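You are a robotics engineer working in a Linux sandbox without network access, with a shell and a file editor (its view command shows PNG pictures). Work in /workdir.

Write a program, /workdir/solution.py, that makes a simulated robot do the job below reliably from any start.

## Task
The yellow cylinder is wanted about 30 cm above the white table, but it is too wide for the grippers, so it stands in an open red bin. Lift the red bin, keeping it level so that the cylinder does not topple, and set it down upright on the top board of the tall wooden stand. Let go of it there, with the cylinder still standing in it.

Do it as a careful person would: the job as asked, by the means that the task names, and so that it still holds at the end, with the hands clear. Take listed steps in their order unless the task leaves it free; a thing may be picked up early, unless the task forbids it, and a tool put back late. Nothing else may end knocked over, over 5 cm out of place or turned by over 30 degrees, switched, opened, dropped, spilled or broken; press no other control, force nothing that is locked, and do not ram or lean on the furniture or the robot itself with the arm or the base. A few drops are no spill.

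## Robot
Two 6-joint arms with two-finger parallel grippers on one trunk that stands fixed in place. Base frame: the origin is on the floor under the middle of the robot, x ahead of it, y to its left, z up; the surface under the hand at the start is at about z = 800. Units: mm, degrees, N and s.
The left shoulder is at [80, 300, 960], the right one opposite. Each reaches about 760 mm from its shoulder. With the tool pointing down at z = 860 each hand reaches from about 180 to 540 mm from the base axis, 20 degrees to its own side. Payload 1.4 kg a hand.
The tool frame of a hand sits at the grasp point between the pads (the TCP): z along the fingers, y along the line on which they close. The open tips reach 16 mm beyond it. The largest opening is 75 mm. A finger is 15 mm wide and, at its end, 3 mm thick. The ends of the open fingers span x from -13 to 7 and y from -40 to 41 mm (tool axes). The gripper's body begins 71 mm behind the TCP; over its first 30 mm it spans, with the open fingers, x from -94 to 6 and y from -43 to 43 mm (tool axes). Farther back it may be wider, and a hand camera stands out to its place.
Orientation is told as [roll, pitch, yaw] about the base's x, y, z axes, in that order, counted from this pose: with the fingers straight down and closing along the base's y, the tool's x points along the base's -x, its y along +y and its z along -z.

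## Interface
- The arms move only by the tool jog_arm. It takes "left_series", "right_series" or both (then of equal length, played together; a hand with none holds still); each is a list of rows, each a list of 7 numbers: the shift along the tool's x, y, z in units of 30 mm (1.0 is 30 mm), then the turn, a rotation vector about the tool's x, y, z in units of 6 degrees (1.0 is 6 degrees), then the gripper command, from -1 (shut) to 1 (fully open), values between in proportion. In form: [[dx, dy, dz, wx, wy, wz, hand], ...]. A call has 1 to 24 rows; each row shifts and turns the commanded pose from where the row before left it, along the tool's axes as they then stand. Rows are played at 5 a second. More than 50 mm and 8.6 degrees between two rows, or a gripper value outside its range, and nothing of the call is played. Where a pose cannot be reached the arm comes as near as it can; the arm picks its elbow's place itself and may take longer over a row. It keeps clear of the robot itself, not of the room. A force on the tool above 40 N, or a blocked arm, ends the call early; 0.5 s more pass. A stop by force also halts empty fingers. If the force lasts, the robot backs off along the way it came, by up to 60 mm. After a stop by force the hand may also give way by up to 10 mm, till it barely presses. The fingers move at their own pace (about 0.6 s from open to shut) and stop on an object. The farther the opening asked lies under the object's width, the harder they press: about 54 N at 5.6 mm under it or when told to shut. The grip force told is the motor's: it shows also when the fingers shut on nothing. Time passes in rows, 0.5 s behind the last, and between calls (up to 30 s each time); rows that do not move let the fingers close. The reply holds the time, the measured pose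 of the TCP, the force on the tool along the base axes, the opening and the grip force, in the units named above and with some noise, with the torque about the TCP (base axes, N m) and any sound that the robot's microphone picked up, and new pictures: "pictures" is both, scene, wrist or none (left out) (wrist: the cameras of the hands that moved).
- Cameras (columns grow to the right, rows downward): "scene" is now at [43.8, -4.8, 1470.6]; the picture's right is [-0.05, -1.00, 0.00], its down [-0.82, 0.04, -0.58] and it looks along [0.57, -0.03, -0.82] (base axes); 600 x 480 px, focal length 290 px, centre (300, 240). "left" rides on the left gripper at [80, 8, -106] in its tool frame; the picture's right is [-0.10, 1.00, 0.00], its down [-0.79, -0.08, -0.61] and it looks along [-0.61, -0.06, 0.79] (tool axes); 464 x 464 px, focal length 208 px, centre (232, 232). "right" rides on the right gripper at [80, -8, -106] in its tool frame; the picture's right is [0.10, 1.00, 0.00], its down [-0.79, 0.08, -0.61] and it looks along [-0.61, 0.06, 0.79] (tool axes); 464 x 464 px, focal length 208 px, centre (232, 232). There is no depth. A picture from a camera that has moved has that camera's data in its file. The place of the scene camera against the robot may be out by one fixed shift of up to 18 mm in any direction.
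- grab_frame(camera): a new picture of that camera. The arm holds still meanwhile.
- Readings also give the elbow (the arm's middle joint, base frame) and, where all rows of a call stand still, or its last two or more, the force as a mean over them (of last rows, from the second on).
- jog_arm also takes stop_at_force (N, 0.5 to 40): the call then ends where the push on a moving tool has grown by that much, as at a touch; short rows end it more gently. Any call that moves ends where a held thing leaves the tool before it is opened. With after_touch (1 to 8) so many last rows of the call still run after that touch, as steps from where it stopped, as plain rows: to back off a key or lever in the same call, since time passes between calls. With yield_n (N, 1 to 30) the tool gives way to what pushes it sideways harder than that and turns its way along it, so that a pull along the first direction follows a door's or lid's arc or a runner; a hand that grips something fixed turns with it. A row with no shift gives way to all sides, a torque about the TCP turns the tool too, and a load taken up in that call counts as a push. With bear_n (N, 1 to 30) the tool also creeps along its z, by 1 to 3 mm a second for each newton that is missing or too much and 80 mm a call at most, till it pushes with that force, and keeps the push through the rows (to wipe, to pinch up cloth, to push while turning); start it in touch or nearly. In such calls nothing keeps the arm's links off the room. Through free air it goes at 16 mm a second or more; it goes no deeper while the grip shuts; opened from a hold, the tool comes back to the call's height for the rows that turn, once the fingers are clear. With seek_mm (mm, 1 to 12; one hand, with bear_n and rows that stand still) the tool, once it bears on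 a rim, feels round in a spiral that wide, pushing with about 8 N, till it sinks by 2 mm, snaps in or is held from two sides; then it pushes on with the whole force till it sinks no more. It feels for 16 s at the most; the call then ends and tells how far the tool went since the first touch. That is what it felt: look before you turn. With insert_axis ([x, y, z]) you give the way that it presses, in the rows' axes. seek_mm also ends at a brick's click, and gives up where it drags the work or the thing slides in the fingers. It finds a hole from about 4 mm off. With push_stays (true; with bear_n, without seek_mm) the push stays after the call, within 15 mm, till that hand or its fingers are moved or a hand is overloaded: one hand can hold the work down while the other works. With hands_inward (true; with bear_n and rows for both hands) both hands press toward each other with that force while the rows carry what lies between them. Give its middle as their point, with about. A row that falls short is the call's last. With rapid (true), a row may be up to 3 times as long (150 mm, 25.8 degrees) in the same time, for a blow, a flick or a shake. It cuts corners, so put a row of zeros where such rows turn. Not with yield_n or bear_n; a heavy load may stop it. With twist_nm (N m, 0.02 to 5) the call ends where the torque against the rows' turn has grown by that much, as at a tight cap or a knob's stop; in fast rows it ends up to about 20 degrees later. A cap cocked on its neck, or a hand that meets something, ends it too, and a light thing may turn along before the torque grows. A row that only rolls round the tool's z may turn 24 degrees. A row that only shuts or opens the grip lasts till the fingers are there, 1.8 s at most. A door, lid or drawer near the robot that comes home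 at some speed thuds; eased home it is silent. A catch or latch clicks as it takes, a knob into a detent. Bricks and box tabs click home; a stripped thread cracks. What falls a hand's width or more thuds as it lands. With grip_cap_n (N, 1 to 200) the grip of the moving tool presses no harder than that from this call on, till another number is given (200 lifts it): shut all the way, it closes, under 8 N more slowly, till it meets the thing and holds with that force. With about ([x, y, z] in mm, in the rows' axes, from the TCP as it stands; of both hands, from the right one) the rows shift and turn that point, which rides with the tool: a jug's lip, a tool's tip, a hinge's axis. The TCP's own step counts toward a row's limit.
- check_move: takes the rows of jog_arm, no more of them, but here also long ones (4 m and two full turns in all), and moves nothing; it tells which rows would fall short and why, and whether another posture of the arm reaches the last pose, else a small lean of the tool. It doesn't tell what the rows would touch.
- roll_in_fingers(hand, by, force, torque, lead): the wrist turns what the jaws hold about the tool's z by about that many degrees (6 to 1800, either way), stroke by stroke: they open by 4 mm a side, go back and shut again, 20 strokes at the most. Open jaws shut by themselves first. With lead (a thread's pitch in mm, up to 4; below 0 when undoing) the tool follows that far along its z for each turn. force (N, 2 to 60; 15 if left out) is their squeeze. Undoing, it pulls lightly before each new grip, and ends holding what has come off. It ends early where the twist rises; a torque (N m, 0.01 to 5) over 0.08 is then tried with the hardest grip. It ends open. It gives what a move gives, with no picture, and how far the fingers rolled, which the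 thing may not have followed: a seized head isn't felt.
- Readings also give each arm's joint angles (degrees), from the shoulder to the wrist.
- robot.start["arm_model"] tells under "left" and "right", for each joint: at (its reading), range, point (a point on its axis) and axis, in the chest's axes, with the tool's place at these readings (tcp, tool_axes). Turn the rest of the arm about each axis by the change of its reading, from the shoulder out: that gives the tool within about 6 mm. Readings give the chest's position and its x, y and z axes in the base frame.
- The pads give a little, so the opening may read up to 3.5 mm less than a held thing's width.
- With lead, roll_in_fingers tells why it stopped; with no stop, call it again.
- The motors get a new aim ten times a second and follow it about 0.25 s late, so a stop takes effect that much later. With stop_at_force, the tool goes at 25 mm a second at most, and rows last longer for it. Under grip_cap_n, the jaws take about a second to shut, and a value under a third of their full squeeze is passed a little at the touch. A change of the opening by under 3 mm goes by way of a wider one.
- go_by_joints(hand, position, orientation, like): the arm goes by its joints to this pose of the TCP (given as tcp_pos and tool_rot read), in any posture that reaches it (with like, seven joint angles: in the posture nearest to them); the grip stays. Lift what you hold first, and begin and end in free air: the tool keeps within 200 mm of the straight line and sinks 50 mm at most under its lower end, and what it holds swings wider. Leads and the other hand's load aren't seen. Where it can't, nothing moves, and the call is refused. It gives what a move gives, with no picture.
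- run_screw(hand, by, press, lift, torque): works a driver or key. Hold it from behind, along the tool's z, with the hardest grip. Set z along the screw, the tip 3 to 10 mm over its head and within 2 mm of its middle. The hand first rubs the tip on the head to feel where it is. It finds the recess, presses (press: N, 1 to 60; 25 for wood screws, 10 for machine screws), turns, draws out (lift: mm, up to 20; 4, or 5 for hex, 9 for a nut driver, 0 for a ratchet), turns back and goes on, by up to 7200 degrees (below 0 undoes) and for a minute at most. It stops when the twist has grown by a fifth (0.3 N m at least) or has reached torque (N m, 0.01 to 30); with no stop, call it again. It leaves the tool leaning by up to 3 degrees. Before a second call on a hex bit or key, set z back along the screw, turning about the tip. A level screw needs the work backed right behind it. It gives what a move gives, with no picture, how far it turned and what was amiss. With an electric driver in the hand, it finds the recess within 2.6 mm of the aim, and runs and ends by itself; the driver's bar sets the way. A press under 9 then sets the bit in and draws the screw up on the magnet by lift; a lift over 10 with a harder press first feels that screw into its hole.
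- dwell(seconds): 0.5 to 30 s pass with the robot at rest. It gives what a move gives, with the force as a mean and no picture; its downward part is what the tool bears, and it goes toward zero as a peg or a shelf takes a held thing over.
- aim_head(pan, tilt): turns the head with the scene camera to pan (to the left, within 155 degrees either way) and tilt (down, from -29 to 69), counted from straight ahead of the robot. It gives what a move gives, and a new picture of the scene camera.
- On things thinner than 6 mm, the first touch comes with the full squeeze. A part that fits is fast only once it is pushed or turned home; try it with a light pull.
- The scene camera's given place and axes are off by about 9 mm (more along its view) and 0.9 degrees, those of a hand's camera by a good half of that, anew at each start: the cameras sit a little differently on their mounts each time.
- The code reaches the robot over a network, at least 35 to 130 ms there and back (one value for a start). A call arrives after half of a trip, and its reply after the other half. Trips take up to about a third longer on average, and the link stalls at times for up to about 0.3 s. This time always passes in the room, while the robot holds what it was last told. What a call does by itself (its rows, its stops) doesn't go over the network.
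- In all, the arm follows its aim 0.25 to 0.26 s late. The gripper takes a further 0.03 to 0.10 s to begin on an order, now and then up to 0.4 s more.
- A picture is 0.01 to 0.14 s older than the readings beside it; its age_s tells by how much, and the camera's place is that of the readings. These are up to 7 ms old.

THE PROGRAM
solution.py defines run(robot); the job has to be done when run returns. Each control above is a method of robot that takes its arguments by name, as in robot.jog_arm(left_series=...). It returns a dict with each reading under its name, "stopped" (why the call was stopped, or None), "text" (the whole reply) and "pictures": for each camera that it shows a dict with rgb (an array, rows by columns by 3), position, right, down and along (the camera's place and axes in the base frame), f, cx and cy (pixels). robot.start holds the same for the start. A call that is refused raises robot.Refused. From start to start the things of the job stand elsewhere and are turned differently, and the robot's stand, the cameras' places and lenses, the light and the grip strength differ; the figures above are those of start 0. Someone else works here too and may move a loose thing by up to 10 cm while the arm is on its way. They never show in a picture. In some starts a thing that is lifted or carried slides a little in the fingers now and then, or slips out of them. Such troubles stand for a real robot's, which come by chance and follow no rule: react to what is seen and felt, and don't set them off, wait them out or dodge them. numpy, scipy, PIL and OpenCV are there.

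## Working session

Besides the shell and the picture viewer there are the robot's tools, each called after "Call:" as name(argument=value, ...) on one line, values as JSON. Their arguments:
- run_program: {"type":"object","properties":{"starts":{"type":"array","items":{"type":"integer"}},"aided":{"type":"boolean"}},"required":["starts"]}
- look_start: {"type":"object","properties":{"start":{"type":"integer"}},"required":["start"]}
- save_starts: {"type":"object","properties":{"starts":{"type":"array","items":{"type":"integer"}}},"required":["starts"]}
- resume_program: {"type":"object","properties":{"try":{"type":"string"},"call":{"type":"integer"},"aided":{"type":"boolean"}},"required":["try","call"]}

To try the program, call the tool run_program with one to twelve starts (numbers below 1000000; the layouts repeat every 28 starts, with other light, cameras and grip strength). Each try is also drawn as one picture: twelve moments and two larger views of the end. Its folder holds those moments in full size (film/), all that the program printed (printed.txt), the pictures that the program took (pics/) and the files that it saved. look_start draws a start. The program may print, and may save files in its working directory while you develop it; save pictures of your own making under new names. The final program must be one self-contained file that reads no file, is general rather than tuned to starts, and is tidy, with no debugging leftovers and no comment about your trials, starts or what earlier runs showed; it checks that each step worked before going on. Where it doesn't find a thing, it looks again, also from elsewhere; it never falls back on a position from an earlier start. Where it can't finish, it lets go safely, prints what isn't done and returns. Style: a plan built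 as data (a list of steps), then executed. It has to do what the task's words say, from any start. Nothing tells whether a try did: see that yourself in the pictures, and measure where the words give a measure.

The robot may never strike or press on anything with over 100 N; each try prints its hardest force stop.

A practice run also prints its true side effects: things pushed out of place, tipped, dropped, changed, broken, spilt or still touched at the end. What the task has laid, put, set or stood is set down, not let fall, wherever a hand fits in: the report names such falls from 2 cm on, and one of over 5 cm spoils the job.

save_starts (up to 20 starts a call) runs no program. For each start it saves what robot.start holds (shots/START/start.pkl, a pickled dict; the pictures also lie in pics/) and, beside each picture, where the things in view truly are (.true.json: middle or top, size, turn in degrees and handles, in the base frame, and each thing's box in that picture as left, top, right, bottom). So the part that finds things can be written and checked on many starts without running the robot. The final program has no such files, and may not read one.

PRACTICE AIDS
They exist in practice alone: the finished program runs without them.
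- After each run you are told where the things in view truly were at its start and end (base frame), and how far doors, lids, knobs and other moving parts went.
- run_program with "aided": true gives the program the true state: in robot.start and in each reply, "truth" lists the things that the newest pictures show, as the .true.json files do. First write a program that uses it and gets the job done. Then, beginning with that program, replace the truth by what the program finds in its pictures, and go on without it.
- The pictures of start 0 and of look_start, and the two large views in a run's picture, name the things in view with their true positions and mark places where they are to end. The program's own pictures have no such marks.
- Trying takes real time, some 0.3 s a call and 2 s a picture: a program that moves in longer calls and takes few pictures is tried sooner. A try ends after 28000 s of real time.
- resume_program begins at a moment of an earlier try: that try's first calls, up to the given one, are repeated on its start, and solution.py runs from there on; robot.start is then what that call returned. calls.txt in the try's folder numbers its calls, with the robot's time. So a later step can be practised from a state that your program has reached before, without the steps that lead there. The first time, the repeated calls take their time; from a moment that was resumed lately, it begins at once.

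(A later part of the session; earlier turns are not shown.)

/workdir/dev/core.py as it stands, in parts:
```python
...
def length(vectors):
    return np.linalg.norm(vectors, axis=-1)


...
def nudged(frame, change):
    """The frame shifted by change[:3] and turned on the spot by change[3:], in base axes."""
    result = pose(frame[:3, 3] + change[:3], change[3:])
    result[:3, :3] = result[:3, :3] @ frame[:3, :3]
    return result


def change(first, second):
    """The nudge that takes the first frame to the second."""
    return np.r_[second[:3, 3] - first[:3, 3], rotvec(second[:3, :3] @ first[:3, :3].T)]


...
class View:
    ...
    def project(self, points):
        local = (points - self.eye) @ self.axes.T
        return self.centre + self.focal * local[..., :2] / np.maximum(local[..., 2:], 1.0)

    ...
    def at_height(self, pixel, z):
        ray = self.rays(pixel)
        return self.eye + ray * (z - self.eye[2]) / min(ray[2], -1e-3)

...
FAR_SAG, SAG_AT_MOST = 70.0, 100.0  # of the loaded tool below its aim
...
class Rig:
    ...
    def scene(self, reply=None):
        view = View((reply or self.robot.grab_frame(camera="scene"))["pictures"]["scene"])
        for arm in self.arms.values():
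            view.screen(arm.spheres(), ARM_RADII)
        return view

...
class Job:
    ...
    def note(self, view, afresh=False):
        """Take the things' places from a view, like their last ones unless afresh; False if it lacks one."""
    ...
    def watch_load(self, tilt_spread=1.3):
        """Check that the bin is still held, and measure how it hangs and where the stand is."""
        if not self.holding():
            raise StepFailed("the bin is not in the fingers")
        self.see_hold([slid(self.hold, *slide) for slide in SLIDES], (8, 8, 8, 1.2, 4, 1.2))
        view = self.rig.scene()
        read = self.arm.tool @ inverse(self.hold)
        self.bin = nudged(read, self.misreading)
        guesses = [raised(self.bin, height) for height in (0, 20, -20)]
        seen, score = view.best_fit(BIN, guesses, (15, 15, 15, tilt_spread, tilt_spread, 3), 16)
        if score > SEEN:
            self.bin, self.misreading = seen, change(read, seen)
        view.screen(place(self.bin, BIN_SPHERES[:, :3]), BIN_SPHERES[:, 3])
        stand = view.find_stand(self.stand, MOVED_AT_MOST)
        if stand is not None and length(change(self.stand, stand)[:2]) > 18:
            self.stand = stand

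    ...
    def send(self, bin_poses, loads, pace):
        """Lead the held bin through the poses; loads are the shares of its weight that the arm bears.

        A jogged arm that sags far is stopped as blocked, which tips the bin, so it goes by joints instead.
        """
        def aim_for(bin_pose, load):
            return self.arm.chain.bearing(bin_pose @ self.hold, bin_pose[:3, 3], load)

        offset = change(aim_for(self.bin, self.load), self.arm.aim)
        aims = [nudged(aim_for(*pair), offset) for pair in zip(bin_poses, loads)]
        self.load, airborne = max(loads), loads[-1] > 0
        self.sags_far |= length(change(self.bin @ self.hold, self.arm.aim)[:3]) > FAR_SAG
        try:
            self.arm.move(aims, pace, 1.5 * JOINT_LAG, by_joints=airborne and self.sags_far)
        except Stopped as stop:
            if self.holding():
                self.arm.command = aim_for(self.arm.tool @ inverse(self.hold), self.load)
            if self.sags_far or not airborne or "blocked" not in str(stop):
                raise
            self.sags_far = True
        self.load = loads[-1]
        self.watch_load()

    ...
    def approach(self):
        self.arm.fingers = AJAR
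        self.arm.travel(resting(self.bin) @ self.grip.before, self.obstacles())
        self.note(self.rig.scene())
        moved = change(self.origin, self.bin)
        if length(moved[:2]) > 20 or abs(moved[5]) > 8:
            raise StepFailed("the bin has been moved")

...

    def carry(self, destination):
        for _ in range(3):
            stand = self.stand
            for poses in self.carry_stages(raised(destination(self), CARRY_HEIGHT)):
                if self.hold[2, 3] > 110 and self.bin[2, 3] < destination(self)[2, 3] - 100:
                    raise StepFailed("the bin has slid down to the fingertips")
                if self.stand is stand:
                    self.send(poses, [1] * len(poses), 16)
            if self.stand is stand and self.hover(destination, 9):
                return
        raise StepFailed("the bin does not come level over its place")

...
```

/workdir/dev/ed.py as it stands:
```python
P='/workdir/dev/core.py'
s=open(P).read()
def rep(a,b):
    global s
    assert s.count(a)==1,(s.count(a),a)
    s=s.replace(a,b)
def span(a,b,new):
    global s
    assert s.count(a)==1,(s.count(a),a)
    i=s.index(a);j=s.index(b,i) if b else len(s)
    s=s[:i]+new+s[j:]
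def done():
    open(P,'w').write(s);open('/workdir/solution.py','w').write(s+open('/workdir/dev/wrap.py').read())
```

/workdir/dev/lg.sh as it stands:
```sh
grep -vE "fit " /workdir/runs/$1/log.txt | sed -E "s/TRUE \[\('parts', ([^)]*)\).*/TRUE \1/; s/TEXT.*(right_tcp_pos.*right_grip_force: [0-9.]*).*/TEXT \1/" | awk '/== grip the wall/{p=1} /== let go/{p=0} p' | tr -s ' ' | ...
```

Call:
run_program(starts=[11,25,27,28,29,38,39,40,41,42], aided=true)

```text
start 11: the program ran to its end; ended at 107 s after 96 calls; force stops 0; side effects: none; picture: runs/029_start11/film.png
truly, at the start (base frame, mm): parts bin middle [550.0, 216.0, 862.0], turned -90.0 degrees; top of the tall wooden stand top [620.0, -84.0, 1100.0], turned -90.0 degrees; yellow cylinder middle [550.0, 216.0, 900.0], turned -90.0 degrees; green octagonal prism middle [600.0, 486.0, 870.0], turned -90.0 degrees; tall wooden stand middle [620.0, -84.0, 950.0], turned -90.0 degrees
truly, at the end (base frame, mm): parts bin middle [611.0, -85.0, 1162.0], turned -85.0 degrees; upper clamp knob middle [439.0, -645.0, 1109.0], turned to 0.0 degrees (shut 0.0, open 180.0)
truly, parts that move: upper clamp knob turns from 0 (shut) to 180 (open) degrees: 0 at the start, 0 to 0 on the way, 0 at the end
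GRIP right [-73. -77.] 5.0 3.4
Done: the bin stands on the top board with the cylinder upright in it.
tilts [1, 2, 1, 0, 1, 1, 6, 1, 1, 0] pitch [78, 78, 78, 78, 78, 78, 83, 82, 83, 83] gz [98, 98, 98, 98, 98, 97, 99, 99, 99, 99] grip 53.1

start 25: the program ran to its end; ended at 99 s after 81 calls; force stops 0; side effects: none; picture: runs/029_start25/film.png
truly, at the start (base frame, mm): parts bin middle [550.0, 2.0, 862.0], turned -90.0 degrees; top of the tall wooden stand top [620.0, -298.0, 1100.0], turned -90.0 degrees; green octagonal prism middle [600.0, 272.0, 870.0], turned -90.0 degrees; tall wooden stand middle [620.0, -298.0, 950.0], turned -90.0 degrees; yellow cylinder middle [550.0, 2.0, 900.0], turned -90.0 degrees; upper clamp knob middle [439.0, -645.0, 1109.0], turned to 0.0 degrees (shut 0.0, open 180.0)
truly, at the end (base frame, mm): parts bin middle [608.0, -292.0, 1162.0], turned -93.0 degrees; upper clamp knob middle [439.0, -645.0, 1109.0], turned to 0.0 degrees (shut 0.0, open 180.0); tall wooden stand middle [620.0, -298.0, 950.0], turned -90.0 degrees; yellow cylinder middle [610.0, -292.0, 1200.0], turned -95.0 degrees
truly, parts that move: upper clamp knob turns from 0 (shut) to 180 (open) degrees: 0 at the start, 0 to 0 on the way, 0 at the end; camera swivel turns from -75 (shut) to 30 (open) degrees: -0 at the start, -0 to -0 on the way, -0 at the end; depth camera turns from 0 (shut) to 35 (open) degrees: 20 at the start, 20 to 20 on the way, 20 at the end
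GRIP right [-73. -71.] -5.0 1.3
Done: the bin stands on the top board with the cylinder upright in it.
tilts [0, 2, 4, 2, 1, 4, 1, 0, 1] pitch [71, 71, 74, 76, 76, 80, 81, 81, 81] gz [97, 98, 99, 100, 100, 103, 103, 103, 103] grip 54.1

start 27: the program ran to its end; ended at 85 s after 52 calls; force stops 0; side effects: none; picture: runs/029_start27/film.png
truly, at the start (base frame, mm): parts bin middle [379.0, 180.0, 862.0], turned -90.0 degrees; top of the tall wooden stand top [449.0, -120.0, 1100.0], turned -90.0 degrees; green octagonal prism middle [429.0, 450.0, 870.0], turned -90.0 degrees; tall wooden stand middle [449.0, -120.0, 950.0], turned -90.0 degrees; yellow cylinder middle [379.0, 180.0, 900.0], turned -90.0 degrees
truly, at the end (base frame, mm): parts bin middle [445.0, -118.0, 1162.0], turned -79.0 degrees; upper clamp knob middle [339.0, -645.0, 1109.0], turned to 0.0 degrees (shut 0.0, open 180.0); green octagonal prism middle [429.0, 450.0, 870.0], turned -90.0 degrees; tall wooden stand middle [449.0, -120.0, 950.0], turned -90.0 degrees; yellow cylinder middle [446.0, -117.0, 1200.0], turned -79.0 degrees
truly, parts that move: upper clamp knob turns from 0 (shut) to 180 (open) degrees: 0 at the start, 0 to 0 on the way, 0 at the end
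GRIP right [-73. -59.] 10.0 5.1
Done: the bin stands on the top board with the cylinder upright in it.
tilts [0, 1, 0, 0, 0, 1, 1, 1, 1, 1] pitch [59, 59, 59, 59, 59, 59, 59, 59, 59, 59] gz [94, 94, 95, 94, 95, 94, 94, 94, 94, 94] grip 58.5

start 28: the program ran to its end; ended at 79 s after 50 calls; force stops 0; side effects: none; picture: runs/029_start28/film.png
truly, at the start (base frame, mm): parts bin middle [450.0, 91.0, 862.0], turned -90.0 degrees; top of the tall wooden stand top [520.0, -209.0, 1100.0], turned -90.0 degrees; green octagonal prism middle [500.0, 361.0, 870.0], turned -90.0 degrees; tall wooden stand middle [520.0, -209.0, 950.0], turned -90.0 degrees; yellow cylinder middle [450.0, 91.0, 900.0], turned -90.0 degrees; upper clamp knob middle [339.0, -645.0, 1109.0], turned to 0.0 degrees (shut 0.0, open 180.0)
truly, at the end (base frame, mm): parts bin middle [515.0, -208.0, 1162.0], turned -90.0 degrees; top of the tall wooden stand top [520.0, -209.0, 1100.0], turned -90.0 degrees; upper clamp knob middle [339.0, -645.0, 1109.0], turned to 0.0 degrees (shut 0.0, open 180.0); tall wooden stand middle [520.0, -209.0, 950.0], turned -90.0 degrees; yellow cylinder middle [516.0, -208.0, 1200.0], turned -91.0 degrees; green octagonal prism middle [500.0, 361.0, 870.0], turned -90.0 degrees
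truly, parts that move: upper clamp knob turns from 0 (shut) to 180 (open) degrees: 0 at the start, 0 to 0 on the way, 0 at the end
GRIP right [-73. -65.] 0.0 0.4
Done: the bin stands on the top board with the cylinder upright in it.
tilts [0, 1, 1, 1, 0, 0, 1, 1, 0] pitch [65, 65, 65, 65, 65, 65, 65, 65, 65] gz [90, 90, 90, 90, 90, 90, 91, 90, 90] grip 53.8

start 29: the program ran to its end; ended at 82 s after 47 calls; force stops 0; side effects: none; picture: runs/029_start29/film.png
truly, at the start (base frame, mm): parts bin middle [477.0, 130.0, 862.0], turned -90.0 degrees; top of the tall wooden stand top [547.0, -170.0, 1100.0], turned -90.0 degrees; green octagonal prism middle [527.0, 400.0, 870.0], turned -90.0 degrees; yellow cylinder middle [477.0, 130.0, 900.0], turned -90.0 degrees; tall wooden stand middle [547.0, -170.0, 950.0], turned -90.0 degrees
truly, at the end (base frame, mm): parts bin middle [547.0, -169.0, 1162.0], turned -90.0 degrees; upper clamp knob middle [439.0, -695.0, 1109.0], turned to 0.0 degrees (shut 0.0, open 180.0); tall wooden stand middle [547.0, -170.0, 950.0], turned -90.0 degrees; green octagonal prism middle [527.0, 400.0, 870.0], turned -90.0 degrees; yellow cylinder middle [548.0, -169.0, 1200.0], turned -91.0 degrees
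truly, parts that move: upper clamp knob turns from 0 (shut) to 180 (open) degrees: 0 at the start, 0 to 0 on the way, 0 at the end
GRIP right [-73. -65.] 0.0 0.4
Done: the bin stands on the top board with the cylinder upright in it.
tilts [1, 2, 0, 0, 0, 1, 1, 1, 1] pitch [66, 66, 66, 66, 66, 66, 66, 66, 66] gz [98, 98, 97, 98, 98, 97, 98, 98, 97] grip 53.6

start 38: the program ran to its end; ended at 146 s after 126 calls; force stops 0; side effects: none; picture: runs/029_start38/film.png
truly, at the start (base frame, mm): parts bin middle [570.0, 80.0, 862.0], turned -90.0 degrees; top of the tall wooden stand top [640.0, -220.0, 1100.0], turned -90.0 degrees; green octagonal prism middle [620.0, 350.0, 870.0], turned -90.0 degrees; tall wooden stand middle [640.0, -220.0, 950.0], turned -90.0 degrees; yellow cylinder middle [570.0, 80.0, 900.0], turned -90.0 degrees
truly, at the end (base frame, mm): parts bin middle [628.0, -215.0, 1162.0], turned -90.0 degrees; top of the tall wooden stand top [640.0, -220.0, 1100.0], turned -90.0 degrees; upper clamp knob middle [339.0, -745.0, 1109.0], turned to 0.0 degrees (shut 0.0, open 180.0)
truly, parts that move: upper clamp knob turns from 0 (shut) to 180 (open) degrees: 0 at the start, 0 to 0 on the way, 0 at the end
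GRIP right [-73. -71.] -5.0 1.7
Could not carry the bin over the board: the right arm stopped (right hand): the held thing left the tool; the commanded pose is now the measured one.
GRIP right [-73. -74.] -5.0 1.8
Done: the bin stands on the top board with the cylinder upright in it.
tilts [1, 1, 1, 1, 2, 1, 0, 1, 1, 1, 1, 1, 0] pitch [71, 72, 71, 74, 75, 75, 75, 75, 75, 75, 75, 75, 75] gz [95, 95, 95, 97, 98, 99, 98, 99, 98, 99, 98, 98, 99] grip 59.9

start 39: the program ran to its end; ended at 101 s after 90 calls; force stops 0; side effects: none; picture: runs/029_start39/film.png
truly, at the start (base frame, mm): parts bin middle [550.0, 216.0, 862.0], turned -90.0 degrees; top of the tall wooden stand top [620.0, -84.0, 1100.0], turned -90.0 degrees; yellow cylinder middle [550.0, 216.0, 900.0], turned -90.0 degrees; green octagonal prism middle [600.0, 486.0, 870.0], turned -90.0 degrees; tall wooden stand middle [620.0, -84.0, 950.0], turned -90.0 degrees
truly, at the end (base frame, mm): parts bin middle [617.0, -81.0, 1162.0], turned -87.0 degrees; upper clamp knob middle [439.0, -645.0, 1109.0], turned to 0.0 degrees (shut 0.0, open 180.0)
truly, parts that move: upper clamp knob turns from 0 (shut) to 180 (open) degrees: 0 at the start, 0 to 0 on the way, 0 at the end
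GRIP right [-73. -80.] 0.0 3.7
Done: the bin stands on the top board with the cylinder upright in it.
tilts [2, 6, 0, 1, 0, 1, 1, 1, 1, 1] pitch [80, 80, 80, 80, 80, 80, 80, 80, 80, 80] gz [109, 109, 108, 109, 108, 108, 109, 108, 109, 109] grip 53.7

start 40: the program ran to its end; ended at 72 s after 48 calls; force stops 0; side effects: none; picture: runs/029_start40/film.png
truly, at the start (base frame, mm): parts bin middle [450.0, -49.0, 862.0], turned -90.0 degrees; top of the tall wooden stand top [520.0, -349.0, 1100.0], turned -90.0 degrees; green octagonal prism middle [500.0, 221.0, 870.0], turned -90.0 degrees; tall wooden stand middle [520.0, -349.0, 950.0], turned -90.0 degrees; yellow cylinder middle [450.0, -49.0, 900.0], turned -90.0 degrees
truly, at the end (base frame, mm): parts bin middle [515.0, -342.0, 1162.0], turned -94.0 degrees; tall wooden stand middle [520.0, -349.0, 950.0], turned -90.0 degrees; upper clamp knob middle [339.0, -695.0, 1109.0], turned to 0.0 degrees (shut 0.0, open 180.0); yellow cylinder middle [516.0, -342.0, 1200.0], turned -95.0 degrees; green octagonal prism middle [500.0, 221.0, 870.0], turned -90.0 degrees
truly, parts that move: camera swivel turns from -75 (shut) to 30 (open) degrees: -0 at the start, -0 to -0 on the way, -0 at the end; depth camera turns from 0 (shut) to 35 (open) degrees: 20 at the start, 20 to 20 on the way, 20 at the end; upper clamp knob turns from 0 (shut) to 180 (open) degrees: 0 at the start, 0 to 0 on the way, 0 at the end
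GRIP right [-73. -65.] -5.0 0.5
Done: the bin stands on the top board with the cylinder upright in it.
tilts [1, 1, 1, 1, 0, 1, 1, 1, 1] pitch [65, 65, 65, 65, 65, 65, 65, 65, 65] gz [94, 94, 94, 94, 94, 94, 94, 94, 94] grip 56.7

start 41: the program ran to its end; ended at 83 s after 65 calls; force stops 0; side effects: none; picture: runs/029_start41/film.png
truly, at the start (base frame, mm): parts bin middle [450.0, 332.0, 862.0], turned -90.0 degrees; top of the tall wooden stand top [520.0, 32.0, 1100.0], turned -90.0 degrees; green octagonal prism middle [500.0, 602.0, 870.0], turned -90.0 degrees; yellow cylinder middle [450.0, 332.0, 900.0], turned -90.0 degrees; tall wooden stand middle [520.0, 32.0, 950.0], turned -90.0 degrees
truly, at the end (base frame, mm): parts bin middle [512.0, 36.0, 1162.0], turned -100.0 degrees; upper clamp knob middle [339.0, -645.0, 1109.0], turned to 0.0 degrees (shut 0.0, open 180.0); green octagonal prism middle [500.0, 602.0, 870.0], turned -90.0 degrees
truly, parts that move: upper clamp knob turns from 0 (shut) to 180 (open) degrees: 0 at the start, 0 to 0 on the way, 0 at the end
GRIP left [ 73. -68.] -10.0 1.9
Done: the bin stands on the top board with the cylinder upright in it.
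tilts [1, 2, 2, 1, 0, 1, 1, 0, 1] pitch [68, 68, 68, 68, 68, 68, 68, 68, 68] gz [93, 93, 93, 93, 93, 93, 93, 93, 93] grip 55.6

start 42: the program ran to its end; ended at 165 s after 97 calls; force stops 0; side effects: none; picture: runs/029_start42/film.png
truly, at the start (base frame, mm): parts bin middle [407.0, 130.0, 862.0], turned -90.0 degrees; top of the tall wooden stand top [477.0, -170.0, 1100.0], turned -90.0 degrees; green octagonal prism middle [457.0, 400.0, 870.0], turned -90.0 degrees; tall wooden stand middle [477.0, -170.0, 950.0], turned -90.0 degrees; yellow cylinder middle [407.0, 130.0, 900.0], turned -90.0 degrees
truly, at the end (base frame, mm): parts bin middle [471.0, -169.0, 1162.0], turned -89.0 degrees; green octagonal prism middle [457.0, 400.0, 870.0], turned -90.0 degrees; tall wooden stand middle [477.0, -170.0, 950.0], turned -90.0 degrees; upper clamp knob middle [389.0, -695.0, 1109.0], turned to 0.0 degrees (shut 0.0, open 180.0); yellow cylinder middle [477.0, -149.0, 1200.0], turned -87.0 degrees
truly, parts that move: upper clamp knob turns from 0 (shut) to 180 (open) degrees: 0 at the start, 0 to 0 on the way, 0 at the end
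GRIP right [-73. -59.] 0.0 0.0
Could not bring the hand before the bin: the bin has been moved.
GRIP right [-73. -59.] 0.0 0.0
Could not carry the bin over the board: the bin has slid down to the fingertips.
GRIP right [-73. -59.] 0.0 0.1
Done: the bin stands on the top board with the cylinder upright in it.
tilts [0, 6, 1, 2, 1, 0, 0, 1, 0, 1, 0, 1, 1, 1, 1, 0] pitch [59, 65, 66, 65, 65, 64, 58, 59, 59, 59, 59, 59, 59, 59, 59, 59] gz [93, 109, 110, 109, 110, 108, 92, 92, 93, 93, 93, 92, 92, 92, 93, 92] grip 51.8
```

```bash
cd /workdir; head -40 runs/029_start42/log.txt | cut -c1-200; bash dev/lg.sh 029_start38 | cut -c1-190 | head -30; bash dev/lg.sh 029_start39 | cut -c1-190 | head -12
```

```text
== find the bin and the stand t 0.0 cpu 0.5
     fit scene red [428.6 116.  785.8   0.3   0.2   0.6] 0.69
     fit scene wood [ 495.3 -186.7  784.5   -0.3    0.4    0. ] 0.82
     fit scene wood None 0.00
     fit scene red [433.2 116.9 779.2   0.5   0.2   0.1] 0.78
     fit scene wood [ 495.9 -188.5  787.9   -0.2    0.4   -0. ] 0.81
     fit scene wood [ 496.6 -188.8  786.5   -0.2    0.4   -0.1] 0.81
== choose a hand and a grip t 2.7 cpu 3.7
GRIP right [-73. -59.] 0.0 0.0
== park the free hand t 2.7 cpu 3.7
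   mv #2 t 9.5 left aim [ 146.4  449.5 1015.9    0.   -15.    60. ] err [ 0.6  0.   0.4  0.5 -0.2 -0.1] F [2.1, 0.2, 1.3] gap 74.9 0.0 q [ 60. -25. 115.  75.   0.  -0.]
== bring the hand before the bin t 9.5 cpu 4.8
   mv #5 t 22.5 right aim [273.3  43.7 965.   -0.  -59.    0.1] err [-0.3 -0.  -0.7  0.  -0.2 -0.1] F [-0.5, -5.4, 0.3] gap 43.1 0.1 q [ 75.  13. 104.  39. -56.  62.]
     fit scene red [414.9 108.8 799.1  -0.    0.   -0.4] 0.46
     fit scene wood [ 496.5 -188.7  787.1   -0.3    0.5   -0.2] 0.82
     fit scene wood [ 497.1 -188.9  786.4   -0.2    0.5   -0.1] 0.82
Could not bring the hand before the bin: the bin has been moved.
== take the hand away t 22.5 cpu 6.5
     fit scene red [414.9 108.8 799.2  -0.    0.   -0.4] 0.46
     fit scene wood [ 496.5 -188.7  787.1   -0.3    0.5   -0.2] 0.82
     fit scene wood [ 497.2 -189.   786.1   -0.2    0.5   -0.2] 0.83
   mv #8 t 29.6 right aim [ 216.5 -373.1 1015.9    0.   -15.   -25. ] err [ 0.2  0.5  0.5 -0.2 -0.1 -0.2] F [-0.8, 1.7, -2.1] gap 43.1 0.1 q [-25. -25. 115.  75.   0.   0.]
== find the bin and the stand t 29.6 cpu 8.1
     fit scene red [433.2 116.8 779.3   0.3   0.3   0. ] 0.79
     fit scene wood [ 496.5 -188.7  787.1   -0.3    0.4   -0.2] 0.83
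     fit scene wood [ 497.2 -189.1  785.9   -0.2    0.5   -0.2] 0.83
     fit scene red [433.  116.9 779.1   0.3   0.4   0.1] 0.81
     fit scene wood [ 496.7 -188.8  787.    -0.3    0.4   -0.2] 0.84
     fit scene wood [ 497.3 -189.2  785.8   -0.2    0.5   -0.2] 0.84
== choose a hand and a grip t 32.2 cpu 10.9
GRIP right [-73. -59.] 0.0 0.0
== park the free hand t 32.2 cpu 11.0
== bring the hand before the bin t 32.2 cpu 11.0
   mv #11 t 39.4 right aim [273.1  43.7 965.    0.  -59.    0.1] err [-0.6  1.7  0.9  0.9  0.3  0.3] F [0.1, 1.6, 1.8] gap 43.1 0.1 q [ 75.  13. 104.  39. -56.  62.]
     fit scene red [417.4 110.6 796.    0.1   0.    0.1] 0.48
     fit scene wood [ 496.6 -188.8  786.9   -0.3    0.5   -0.2] 0.83
     fit scene wood [ 497.4 -189.2  785.7   -0.2    0.5   -0.2] 0.83
== put the fingers astride the wall t 39.4 cpu 12.6
     fit wrist red [  78.1   60.7  215.6    2.5 -120.2   -6.7] 0.80
   hold True [-148.1  -78.8  167.8    7.   -59.6   -1.2]
== grip the wall t 21.0 cpu 6.5
 mv #10 t 23.6 right aim [504. 14.7 899.1 4.8 -71.1 -1.4] err [ 1.3 -0.7 1.7 0.3 -0.3 -0.2] F [-3.5, -3.0, 1.3] gap 3.3 59.9 q [ 46. 33. 108. -25. -43. 23.]
 hold True [-67.4 -72.6 95. 1. -71.4 -1.2]
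 LOAD bin [572.9 84.6 784.2 -0.7 0.5 2. ] misread [ -0.4 -8.1 -27.1 -4.8 0.4 2.5] TRUE [569.0, 84.0, 863.0], 1.0, 0, [800.0, 925.0]
== lift the bin and level it t 23.6 cpu 7.2
 mv #13 t 28.0 right aim [521.5 29.6 982.5 14.5 -79.6 -2.1] err [-11.7 -11.1 -55.2 -8.9 7.4 1.6] F [0.0, -1.1, -7.2] gap 3.2 60.5 q [ 46. 29. 103. -28. -45. 25.]
 hold True [-67. -72.7 95. 1.8 -71.5 -1.6]
 LOAD bin [578.2 87.8 807.2 -1.5 -0.2 2.1] misread [ -0.4 -8.8 -30.8 -5. 0.7 2.3] TRUE [574.0, 88.0, 884.0], 2.0, 1, [819.0, 950.0]
 mv #19 t 31.8 right aim [511.3 21. 993.6 16.2 -79. -3.5] err [-15.1 -12. -54.7 -9.1 8. 1.6] F [3.3, 2.1, -6.1] gap 3.2 59.9 q [ 46. 25. 106. -25. -46. 27.]
 hold True [-67.1 -72.6 94.8 1.9 -71.4 -1.7]
 LOAD bin [565.9 77.2 819.9 -0.5 0.9 0.5] misread [ 0.1 -9.7 -30.5 -5.1 1. 2.2] TRUE [562.0, 77.0, 897.0], 0.0, 0, [834.0, 960.0]
== carry the bin over the board t 31.8 cpu 8.5
Could not carry the bin over the board: the right arm stopped (right hand): the held thing left the tool; the commanded pose is now the measured one.
== grip the wall t 69.1 cpu 17.9
 mv #43 t 71.9 right aim [470.8 -12.5 906.5 4.3 -75.3 3. ] err [ 1. -0.1 -1.7 0.9 0.5 -0.2] F [2.0, 1.5, -0.4] gap 2.9 60.4 q [ 46. 26. 124. -40. -40. 17.]
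 hold True [-70.2 -72.9 97.2 1.4 -74.2 -1.7]
 LOAD bin [534.1 61.1 789.3 -1.2 0.2 6.7] misread [ -2.7 -10.7 -24.1 -5. 0.5 2.2] TRUE [533.0, 63.0, 863.0], 6.0, 0, [800.0, 925.0]
== lift the bin and level it t 71.9 cpu 18.5
 mv #56 t 81.5 right aim [488. 1.7 988.1 14.1 -84.2 3. ] err [-12.1 -12.2 -53.3 -9.3 7.6 0.9] F [-0.1, -0.6, -10.3] gap 2.9 59.8 q [ 46. 20. 120. -43. -41. 19.]
 hold True [-70.4 -72.3 98.1 1.9 -74.8 -1.6]
 LOAD bin [539.9 61.1 814.9 -2. -0. 6.5] misread [ -2.8 -11. -27.6 -5.4 0.7 2.4] TRUE [537.0, 63.0, 889.0], 6.0, 2, [823.0, 954.0]
 mv #62 t 85.5 right aim [479.6 -1.7 993.4 16.6 -83.6 1.2] err [-13. -11.3 -52.7 -9.7 7.6 1.2] F [2.7, 2.5, -7.4] gap 2.9 60.0 q [ 47. 18. 121. -41. -44. 23.]
 hold True [-70.8 -72.2 98.6 2. -75.1 -1.2]
 LOAD bin [533. 58.9 823.6 -0.6 0.4 4.7] misread [ -2.8 -11. -26. -5.7 0.7 2.8] TRUE [531.0, 60.0, 897.0], 4.0, 1, [833.0, 961.0]
== carry the bin over the board t 85.5 cpu 20.0
 mv #71 t 94.7 right aim [ 487.9 -24. 1081. 16.7 -85.2 3.3] err [ -9.6 -7.4 -57.3 -9.3 8.3 0.9] F [-0.3, 0.3, -7.3] gap 2.9 60.1 q [ 43. 7. 115. -26. -38. 20.]
 hold True [-71. -72. 98.1 2. -75.2 -1.4]
 LOAD bin [540.1 45.4 912.4 -0.1 -0.1 6.3] misread [ -5.8 -9.1 -22.4 -6. 0.6 2.7] TRUE [538.0, 47.0, 982.0], 6.0, 2, [916.0, 1048.0]
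 mv #81 t 101.9 right aim [ 502.5 -64.9 1204.1 15.5 -86.6 5.8] err [ -4. -2.6 -60.5 -8.4 9.2 0.5] F [-0.6, 0.0, -7.5] gap 2.9 59.9 q [ 36. 1. 94. -2. -29. 17.]
 hold True [-71. -72.3 98.8 2. -75.3 -1.3]
== grip the wall t 25.9 cpu 6.7
 mv #15 t 29.6 right aim [471.7 153.8 919.8 6.7 -81.2 -2.5] err [-0.9 1.6 5.3 1.4 -0.5 -0.1] F [-2.1, -2.4, 0.8] gap 3.4 53.7 q [ 61. 51. 80. -23. -61. 23.]
 hold True [-69.1 -72.4 108.5 1.1 -80.2 -1.3]
 LOAD bin [585.4 220.1 790.4 -1.4 0.9 1.3] misread [ 40.9 -18.7 -37.8 -8.4 2.5 2.6] TRUE [548.0, 222.0, 863.0], 2.0, 0, [800.0, 925.0]
== lift the bin and level it t 29.6 cpu 7.3
 EXTRA call 18 34.6 {'stopped': 'stopped in row 16 (right hand): the arm was blocked; the commanded pose is now the measured one', 'stops so far': 1, 'stopped in row 16 (right hand)': 'the a
 TEXT right_tcp_pos: [471.2, 154.2, 936.5] | right_tool_rot: [26.7, -80.8, -28.4] | right_contact_force: [-0.4, -0.5, -1.6] | right_torque: [-0.11, 0.33, -0.08] | right_finger_gap: 3.4 | rig
 hold True [-69.6 -72.1 108.5 1.2 -80. -1.4]
 LOAD bin [592.8 215.6 788.3 -5.7 0.4 2. ] misread [ 47.6 -15.2 -45.7 -8.6 2.2 2.6] TRUE [549.0, 217.0, 868.0], 2.0, 4, [800.0, 936.0]
 mv #26 t 40.0 right aim [ 459. 158.8 1028.5 21.9 -86.6 -4.4] err [ -5.3 -6.6 -55.1 -11.3 5.5 1.7] F [3.7, 6.2, -5.2] gap 3.3 52.7 q [ 63. 41. 79. -22. -65. 29.]
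 hold True [-69.8 -72.7 108.3 1.7 -79.7 -2. ]
 LOAD bin [570.6 216. 840. -0.1 -0.3 -0.5] misread [ 39.5 -20.9 -39.9 -8.5 2.3 1.7] TRUE [534.0, 217.0, 908.0], 0.0, 1, [844.0, 972.0]
```

View /workdir/runs/029_start42/film.png

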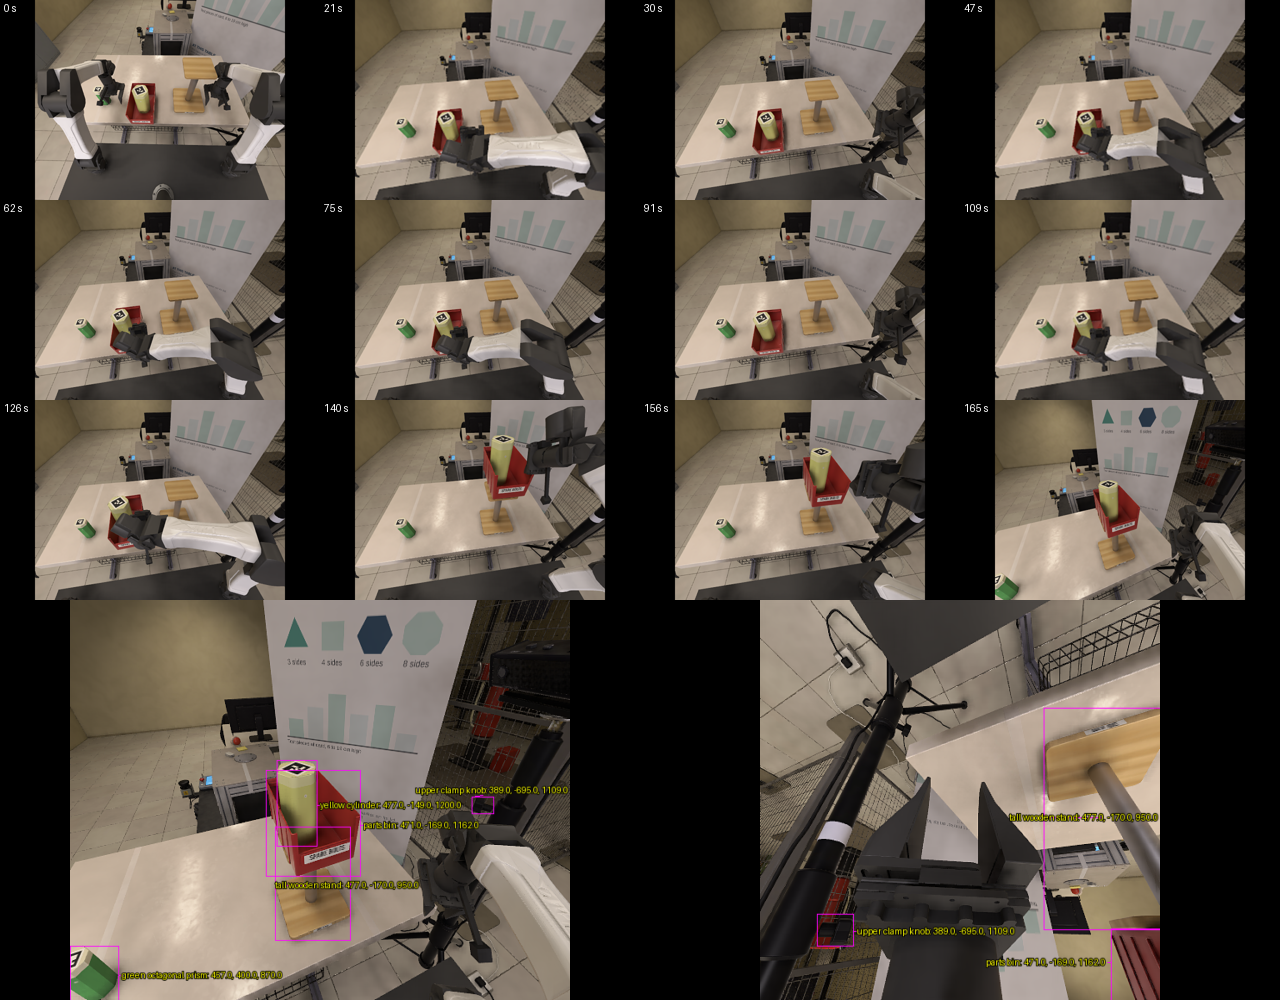

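```bash
cd /workdir/dev; python - <<'E'
from ed import *
rep('''        self.sags_far |= length(change(self.bin @ self.hold, self.arm.aim)[:3]) > FAR_SAG
''','''        self.sags_far |= length(change(self.bin @ self.hold, nudged(aim_for(self.bin, 1), offset))[:3]) > FAR_SAG
''')
rep('''        self.note(self.rig.scene())
        moved = change(self.origin, self.bin)
''','''        view = self.rig.scene()
        self.note(view)
        # The hand hides a part of the bin, so its distance is taken from its known height.
        self.bin[:3, 3] = view.at_height(view.project(self.bin[:3, 3]), self.origin[2, 3])
        moved = change(self.origin, self.bin)
''')
rep('''    def carry(self, destination):
''','''    def carry(self, destination):
        fingertips = max(110, self.grip.hold[2, 3] + 10)
''')
rep("if self.hold[2, 3] > 110 and","if self.hold[2, 3] > fingertips and")
done()
E
cd ..; python -c "import solution"
```

```text
(no output)
```

Call:
run_program(starts=[42,39,43,44,45,46,47,48,49,50,51,52], aided=true)

```text
start 42: the program ran to its end; ended at 87 s after 53 calls; force stops 0; side effects: none; picture: runs/030_start42/film.png
truly, at the start (base frame, mm): parts bin middle [407.0, 130.0, 862.0], turned -90.0 degrees; top of the tall wooden stand top [477.0, -170.0, 1100.0], turned -90.0 degrees; green octagonal prism middle [457.0, 400.0, 870.0], turned -90.0 degrees; tall wooden stand middle [477.0, -170.0, 950.0], turned -90.0 degrees; yellow cylinder middle [407.0, 130.0, 900.0], turned -90.0 degrees
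truly, at the end (base frame, mm): parts bin middle [472.0, -170.0, 1162.0], turned -90.0 degrees; green octagonal prism middle [457.0, 400.0, 870.0], turned -90.0 degrees; tall wooden stand middle [477.0, -170.0, 950.0], turned -90.0 degrees; upper clamp knob middle [389.0, -695.0, 1109.0], turned to 0.0 degrees (shut 0.0, open 180.0); yellow cylinder middle [472.0, -172.0, 1200.0], turned -91.0 degrees
truly, parts that move: upper clamp knob turns from 0 (shut) to 180 (open) degrees: 0 at the start, 0 to 0 on the way, 0 at the end
GRIP right [-73. -59.] 0.0 0.0
Done: the bin stands on the top board with the cylinder upright in it.
tilts [0, 0, 1, 4, 3, 0, 1, 2, 0, 0] pitch [59, 59, 59, 63, 66, 66, 66, 68, 68, 68] gz [93, 93, 93, 96, 98, 99, 99, 100, 101, 101] grip 52.3

start 39: the program ran to its end; ended at 104 s after 101 calls; force stops 0; side effects: none; picture: runs/030_start39/film.png
truly, at the start (base frame, mm): parts bin middle [550.0, 216.0, 862.0], turned -90.0 degrees; top of the tall wooden stand top [620.0, -84.0, 1100.0], turned -90.0 degrees; yellow cylinder middle [550.0, 216.0, 900.0], turned -90.0 degrees; green octagonal prism middle [600.0, 486.0, 870.0], turned -90.0 degrees; tall wooden stand middle [620.0, -84.0, 950.0], turned -90.0 degrees
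truly, at the end (base frame, mm): parts bin middle [616.0, -78.0, 1162.0], turned -86.0 degrees; upper clamp knob middle [439.0, -645.0, 1109.0], turned to 0.0 degrees (shut 0.0, open 180.0)
truly, parts that move: upper clamp knob turns from 0 (shut) to 180 (open) degrees: 0 at the start, 0 to 0 on the way, 0 at the end
GRIP right [-73. -80.] 0.0 3.7
Done: the bin stands on the top board with the cylinder upright in it.
tilts [1, 2, 1, 0, 0, 1, 1, 2, 1, 1] pitch [79, 80, 80, 79, 80, 80, 80, 80, 80, 80] gz [104, 105, 104, 104, 104, 104, 104, 104, 104, 104] grip 53.0

start 43: the program ran to its end; ended at 82 s after 54 calls; force stops 0; side effects: none; picture: runs/030_start43/film.png
truly, at the start (base frame, mm): parts bin middle [550.0, 5.0, 862.0], turned -90.0 degrees; top of the tall wooden stand top [620.0, -295.0, 1100.0], turned -90.0 degrees; green octagonal prism middle [600.0, 275.0, 870.0], turned -90.0 degrees; tall wooden stand middle [620.0, -295.0, 950.0], turned -90.0 degrees; yellow cylinder middle [550.0, 5.0, 900.0], turned -90.0 degrees
truly, at the end (base frame, mm): parts bin middle [633.0, -293.0, 1162.0], turned -98.0 degrees; top of the tall wooden stand top [620.0, -295.0, 1100.0], turned -90.0 degrees; upper clamp knob middle [439.0, -695.0, 1109.0], turned to 0.0 degrees (shut 0.0, open 180.0); tall wooden stand middle [620.0, -295.0, 950.0], turned -90.0 degrees
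truly, parts that move: upper clamp knob turns from 0 (shut) to 180 (open) degrees: 0 at the start, 0 to 0 on the way, 0 at the end; camera swivel turns from -75 (shut) to 30 (open) degrees: -0 at the start, -0 to -0 on the way, -0 at the end
GRIP right [-73. -74.] -10.0 2.7
Done: the bin stands on the top board with the cylinder upright in it.
tilts [2, 2, 0, 0, 0, 1, 1, 1, 0, 1] pitch [74, 74, 75, 74, 75, 74, 75, 75, 75, 75] gz [94, 94, 94, 94, 94, 93, 94, 94, 94, 94] grip 58.5

start 44: the program ran to its end; ended at 80 s after 52 calls; force stops 0; side effects: none; picture: runs/030_start44/film.png
truly, at the start (base frame, mm): parts bin middle [450.0, 212.0, 862.0], turned -90.0 degrees; top of the tall wooden stand top [520.0, -88.0, 1100.0], turned -90.0 degrees; yellow cylinder middle [450.0, 212.0, 900.0], turned -90.0 degrees; tall wooden stand middle [520.0, -88.0, 950.0], turned -90.0 degrees; green octagonal prism middle [500.0, 482.0, 870.0], turned -90.0 degrees; upper clamp knob middle [339.0, -645.0, 1109.0], turned to 0.0 degrees (shut 0.0, open 180.0)
truly, at the end (base frame, mm): parts bin middle [512.0, -86.0, 1162.0], turned -84.0 degrees; upper clamp knob middle [339.0, -645.0, 1109.0], turned to 0.0 degrees (shut 0.0, open 180.0); green octagonal prism middle [500.0, 482.0, 870.0], turned -90.0 degrees; tall wooden stand middle [520.0, -88.0, 950.0], turned -90.0 degrees
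truly, parts that move: upper clamp knob turns from 0 (shut) to 180 (open) degrees: 0 at the start, 0 to 0 on the way, 0 at the end
GRIP right [-73. -65.] 5.0 0.6
Done: the bin stands on the top board with the cylinder upright in it.
tilts [1, 1, 0, 1, 0, 0, 0, 1, 0, 0] pitch [65, 65, 65, 65, 65, 65, 65, 65, 65, 65] gz [93, 94, 93, 93, 93, 93, 93, 93, 93, 93] grip 50.6

start 45: the program ran to its end; ended at 82 s after 53 calls; force stops 0; side effects: none; picture: runs/030_start45/film.png
truly, at the start (base frame, mm): parts bin middle [550.0, 119.0, 862.0], turned -90.0 degrees; top of the tall wooden stand top [620.0, -181.0, 1100.0], turned -90.0 degrees; green octagonal prism middle [600.0, 389.0, 870.0], turned -90.0 degrees; yellow cylinder middle [550.0, 119.0, 900.0], turned -90.0 degrees; tall wooden stand middle [620.0, -181.0, 950.0], turned -90.0 degrees; upper clamp knob middle [439.0, -645.0, 1109.0], turned to 0.0 degrees (shut 0.0, open 180.0)
truly, at the end (base frame, mm): parts bin middle [616.0, -176.0, 1162.0], turned -92.0 degrees; upper clamp knob middle [439.0, -645.0, 1109.0], turned to 0.0 degrees (shut 0.0, open 180.0)
truly, parts that move: upper clamp knob turns from 0 (shut) to 180 (open) degrees: 0 at the start, 0 to 0 on the way, 0 at the end
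GRIP right [-73. -74.] -5.0 2.5
Done: the bin stands on the top board with the cylinder upright in it.
tilts [2, 3, 0, 0, 1, 1, 2, 1, 1, 0] pitch [75, 75, 75, 75, 75, 75, 75, 75, 75, 75] gz [96, 96, 96, 96, 96, 96, 96, 96, 96, 96] grip 57.1

start 46: the program ran to its end; ended at 81 s after 53 calls; force stops 0; side effects: none; picture: runs/030_start46/film.png
truly, at the start (base frame, mm): parts bin middle [525.0, 130.0, 862.0], turned -90.0 degrees; top of the tall wooden stand top [595.0, -170.0, 1100.0], turned -90.0 degrees; green octagonal prism middle [575.0, 400.0, 870.0], turned -90.0 degrees; yellow cylinder middle [525.0, 130.0, 900.0], turned -90.0 degrees; tall wooden stand middle [595.0, -170.0, 950.0], turned -90.0 degrees
truly, at the end (base frame, mm): parts bin middle [586.0, -166.0, 1162.0], turned -87.0 degrees; top of the tall wooden stand top [595.0, -170.0, 1100.0], turned -90.0 degrees; upper clamp knob middle [339.0, -695.0, 1109.0], turned to 0.0 degrees (shut 0.0, open 180.0); tall wooden stand middle [595.0, -170.0, 950.0], turned -90.0 degrees
truly, parts that move: upper clamp knob turns from 0 (shut) to 180 (open) degrees: 0 at the start, 0 to 0 on the way, 0 at the end
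GRIP right [-73. -71.] 0.0 1.4
Done: the bin stands on the top board with the cylinder upright in it.
tilts [1, 5, 2, 0, 1, 1, 1, 2, 1, 0, 1] pitch [71, 77, 78, 78, 78, 78, 78, 78, 77, 77, 77] gz [91, 101, 100, 100, 101, 100, 101, 101, 100, 100, 99] grip 50.6

start 47: the program ran to its end; ended at 125 s after 70 calls; force stops 0; side effects: none; picture: runs/030_start47/film.png
truly, at the start (base frame, mm): parts bin middle [500.0, 96.0, 862.0], turned -90.0 degrees; top of the tall wooden stand top [570.0, -204.0, 1100.0], turned -90.0 degrees; green octagonal prism middle [550.0, 366.0, 870.0], turned -90.0 degrees; yellow cylinder middle [500.0, 96.0, 900.0], turned -90.0 degrees; tall wooden stand middle [570.0, -204.0, 950.0], turned -90.0 degrees
truly, at the end (base frame, mm): parts bin middle [561.0, -200.0, 1162.0], turned -88.0 degrees; top of the tall wooden stand top [570.0, -204.0, 1100.0], turned -90.0 degrees; upper clamp knob middle [389.0, -695.0, 1109.0], turned to 0.0 degrees (shut 0.0, open 180.0); tall wooden stand middle [570.0, -204.0, 950.0], turned -90.0 degrees; yellow cylinder middle [574.0, -195.0, 1200.0], turned -97.0 degrees; green octagonal prism middle [550.0, 366.0, 870.0], turned -90.0 degrees
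truly, parts that move: upper clamp knob turns from 0 (shut) to 180 (open) degrees: 0 at the start, 0 to 0 on the way, 0 at the end
GRIP right [-73. -68.] 0.0 0.7
Could not carry the bin over the board: the right arm stopped in row 9 (right hand): the held thing left the tool; the commanded pose is now the measured one.
GRIP right [-73. -68.] -5.0 0.8
Done: the bin stands on the top board with the cylinder upright in it.
tilts [1, 1, 1, 1, 0, 0, 1, 1, 2, 4, 0, 1] pitch [68, 68, 68, 68, 67, 68, 68, 68, 70, 75, 75, 75] gz [93, 93, 93, 94, 93, 93, 93, 93, 94, 95, 95, 95] grip 53.0

start 48: the program ran to its end; ended at 81 s after 51 calls; force stops 0; side effects: none; picture: runs/030_start48/film.png
truly, at the start (base frame, mm): parts bin middle [450.0, 236.0, 862.0], turned -90.0 degrees; top of the tall wooden stand top [520.0, -64.0, 1100.0], turned -90.0 degrees; yellow cylinder middle [450.0, 236.0, 900.0], turned -90.0 degrees; tall wooden stand middle [520.0, -64.0, 950.0], turned -90.0 degrees; green octagonal prism middle [500.0, 506.0, 870.0], turned -90.0 degrees
truly, at the end (base frame, mm): parts bin middle [513.0, -60.0, 1162.0], turned -82.0 degrees; green octagonal prism middle [500.0, 506.0, 870.0], turned -90.0 degrees; upper clamp knob middle [339.0, -745.0, 1109.0], turned to 0.0 degrees (shut 0.0, open 180.0); tall wooden stand middle [520.0, -64.0, 950.0], turned -90.0 degrees
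truly, parts that move: upper clamp knob turns from 0 (shut) to 180 (open) degrees: 0 at the start, 0 to 0 on the way, 0 at the end
GRIP right [-73. -68.] 5.0 1.0
Done: the bin stands on the top board with the cylinder upright in it.
tilts [1, 2, 1, 2, 1, 0, 2, 0, 0] pitch [68, 68, 68, 70, 69, 70, 73, 73, 73] gz [88, 89, 88, 89, 88, 89, 90, 90, 90] grip 56.3

start 49: the program ran to its end; ended at 73 s after 46 calls; force stops 0; side effects: none; picture: runs/030_start49/film.png
truly, at the start (base frame, mm): parts bin middle [550.0, 4.0, 862.0], turned -90.0 degrees; top of the tall wooden stand top [620.0, -296.0, 1100.0], turned -90.0 degrees; green octagonal prism middle [600.0, 274.0, 870.0], turned -90.0 degrees; tall wooden stand middle [620.0, -296.0, 950.0], turned -90.0 degrees; yellow cylinder middle [550.0, 4.0, 900.0], turned -90.0 degrees
truly, at the end (base frame, mm): parts bin middle [614.0, -292.0, 1162.0], turned -94.0 degrees; upper clamp knob middle [439.0, -695.0, 1109.0], turned to 0.0 degrees (shut 0.0, open 180.0); tall wooden stand middle [620.0, -296.0, 950.0], turned -90.0 degrees; yellow cylinder middle [615.0, -292.0, 1200.0], turned -95.0 degrees
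truly, parts that move: upper clamp knob turns from 0 (shut) to 180 (open) degrees: 0 at the start, 0 to 0 on the way, 0 at the end; camera swivel turns from -75 (shut) to 30 (open) degrees: -0 at the start, -0 to -0 on the way, -0 at the end; depth camera turns from 0 (shut) to 35 (open) degrees: 20 at the start, 20 to 20 on the way, 20 at the end
GRIP right [-73. -74.] -5.0 1.9
Done: the bin stands on the top board with the cylinder upright in it.
tilts [1, 1, 1, 0, 1, 0, 1, 0, 1] pitch [74, 75, 75, 75, 75, 75, 75, 75, 75] gz [96, 96, 96, 96, 96, 96, 96, 96, 96] grip 51.9

start 50: the program ran to its end; ended at 187 s after 100 calls; force stops 0; side effects: yellow cylinder tipped; parts bin red tipped; parts bin red was dropped, not set down; parts bin was let fall 17 cm into its place; picture: runs/030_start50/film.png
truly, at the start (base frame, mm): parts bin middle [500.0, -38.0, 862.0], turned -90.0 degrees; top of the tall wooden stand top [570.0, -338.0, 1100.0], turned -90.0 degrees; green octagonal prism middle [550.0, 232.0, 870.0], turned -90.0 degrees; tall wooden stand middle [570.0, -338.0, 950.0], turned -90.0 degrees; yellow cylinder middle [500.0, -38.0, 900.0], turned -90.0 degrees
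truly, at the end (base frame, mm): parts bin middle [333.0, -303.0, 916.0], turned -55.0 degrees; top of the tall wooden stand top [570.0, -338.0, 1100.0], turned -90.0 degrees; yellow cylinder middle [356.0, -260.0, 844.0], turned 131.0 degrees; tall wooden stand middle [570.0, -338.0, 950.0], turned -90.0 degrees; upper clamp knob middle [389.0, -745.0, 1109.0], turned to 0.0 degrees (shut 0.0, open 180.0)
truly, parts that move: upper clamp knob turns from 0 (shut) to 180 (open) degrees: 0 at the start, 0 to 0 on the way, 0 at the end
GRIP right [-73. -71.] -10.0 1.4
Could not carry the bin over the board: the right arm stopped in row 9 (right hand): the held thing left the tool; the commanded pose is now the measured one.
GRIP right [-73. -71.] -5.0 1.4
Could not carry the bin over the board: the right arm stopped in row 10 (right hand): the held thing left the tool; the commanded pose is now the measured one.
Could not find the bin and the stand: the bin and the stand are not both seen.
Could not find the bin and the stand: the bin and the stand are not both seen.
Could not find the bin and the stand: the bin and the stand are not both seen.
Could not find the bin and the stand: the bin and the stand are not both seen.
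Could not find the bin and the stand: the bin and the stand are not both seen.
Could not find the bin and the stand: the bin and the stand are not both seen.
Could not find the bin and the stand: the bin and the stand are not both seen.
Could not choose a hand and a grip: no hand reaches both the bin and the stand.
Not done: the bin is not known to stand on the top board with the cylinder upright in it.
tilts [1, 2, 1, 1, 4, 0] pitch [71, 71, 71, 71, 76, 76] gz [92, 92, 93, 93, 95, 96] grip 56.7

start 51: the program ran to its end; ended at 125 s after 79 calls; force stops 0; side effects: none; picture: runs/030_start51/film.png
truly, at the start (base frame, mm): parts bin middle [500.0, 345.0, 862.0], turned -90.0 degrees; top of the tall wooden stand top [570.0, 45.0, 1100.0], turned -90.0 degrees; green octagonal prism middle [550.0, 615.0, 870.0], turned -90.0 degrees; yellow cylinder middle [500.0, 345.0, 900.0], turned -90.0 degrees; tall wooden stand middle [570.0, 45.0, 950.0], turned -90.0 degrees
truly, at the end (base frame, mm): parts bin middle [557.0, 43.0, 1162.0], turned -95.0 degrees; upper clamp knob middle [389.0, -645.0, 1109.0], turned to 0.0 degrees (shut 0.0, open 180.0)
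truly, parts that move: upper clamp knob turns from 0 (shut) to 180 (open) degrees: 0 at the start, 0 to 0 on the way, 0 at the end
GRIP left [ 73. -71.] -5.0 1.6
Could not carry the bin over the board: the left arm stopped in row 9 (left hand): the held thing left the tool; the commanded pose is now the measured one.
GRIP left [ 73. -71.] -5.0 2.3
Done: the bin stands on the top board with the cylinder upright in it.
tilts [1, 2, 1, 1, 3, 1, 0, 4, 1, 3, 4, 2, 1, 1] pitch [71, 71, 71, 72, 75, 75, 75, 79, 79, 82, 84, 84, 84, 84] gz [90, 90, 90, 91, 92, 92, 92, 94, 93, 96, 98, 98, 98, 97] grip 56.0

start 52: the program ran to its end; ended at 73 s after 46 calls; force stops 0; side effects: none; picture: runs/030_start52/film.png
truly, at the start (base frame, mm): parts bin middle [550.0, 30.0, 862.0], turned -90.0 degrees; top of the tall wooden stand top [620.0, -270.0, 1100.0], turned -90.0 degrees; green octagonal prism middle [600.0, 300.0, 870.0], turned -90.0 degrees; tall wooden stand middle [620.0, -270.0, 950.0], turned -90.0 degrees; yellow cylinder middle [550.0, 30.0, 900.0], turned -90.0 degrees
truly, at the end (base frame, mm): parts bin middle [613.0, -262.0, 1162.0], turned -98.0 degrees; tall wooden stand middle [620.0, -270.0, 950.0], turned -90.0 degrees; upper clamp knob middle [439.0, -745.0, 1109.0], turned to 0.0 degrees (shut 0.0, open 180.0)
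truly, parts that move: upper clamp knob turns from 0 (shut) to 180 (open) degrees: 0 at the start, 0 to 0 on the way, 0 at the end
GRIP right [-73. -71.] -10.0 1.8
Done: the bin stands on the top board with the cylinder upright in it.
tilts [0, 1, 1, 0, 0, 0, 0, 0, 0] pitch [71, 71, 71, 71, 71, 71, 71, 71, 71] gz [93, 94, 94, 93, 93, 93, 93, 94, 93] grip 58.0
```

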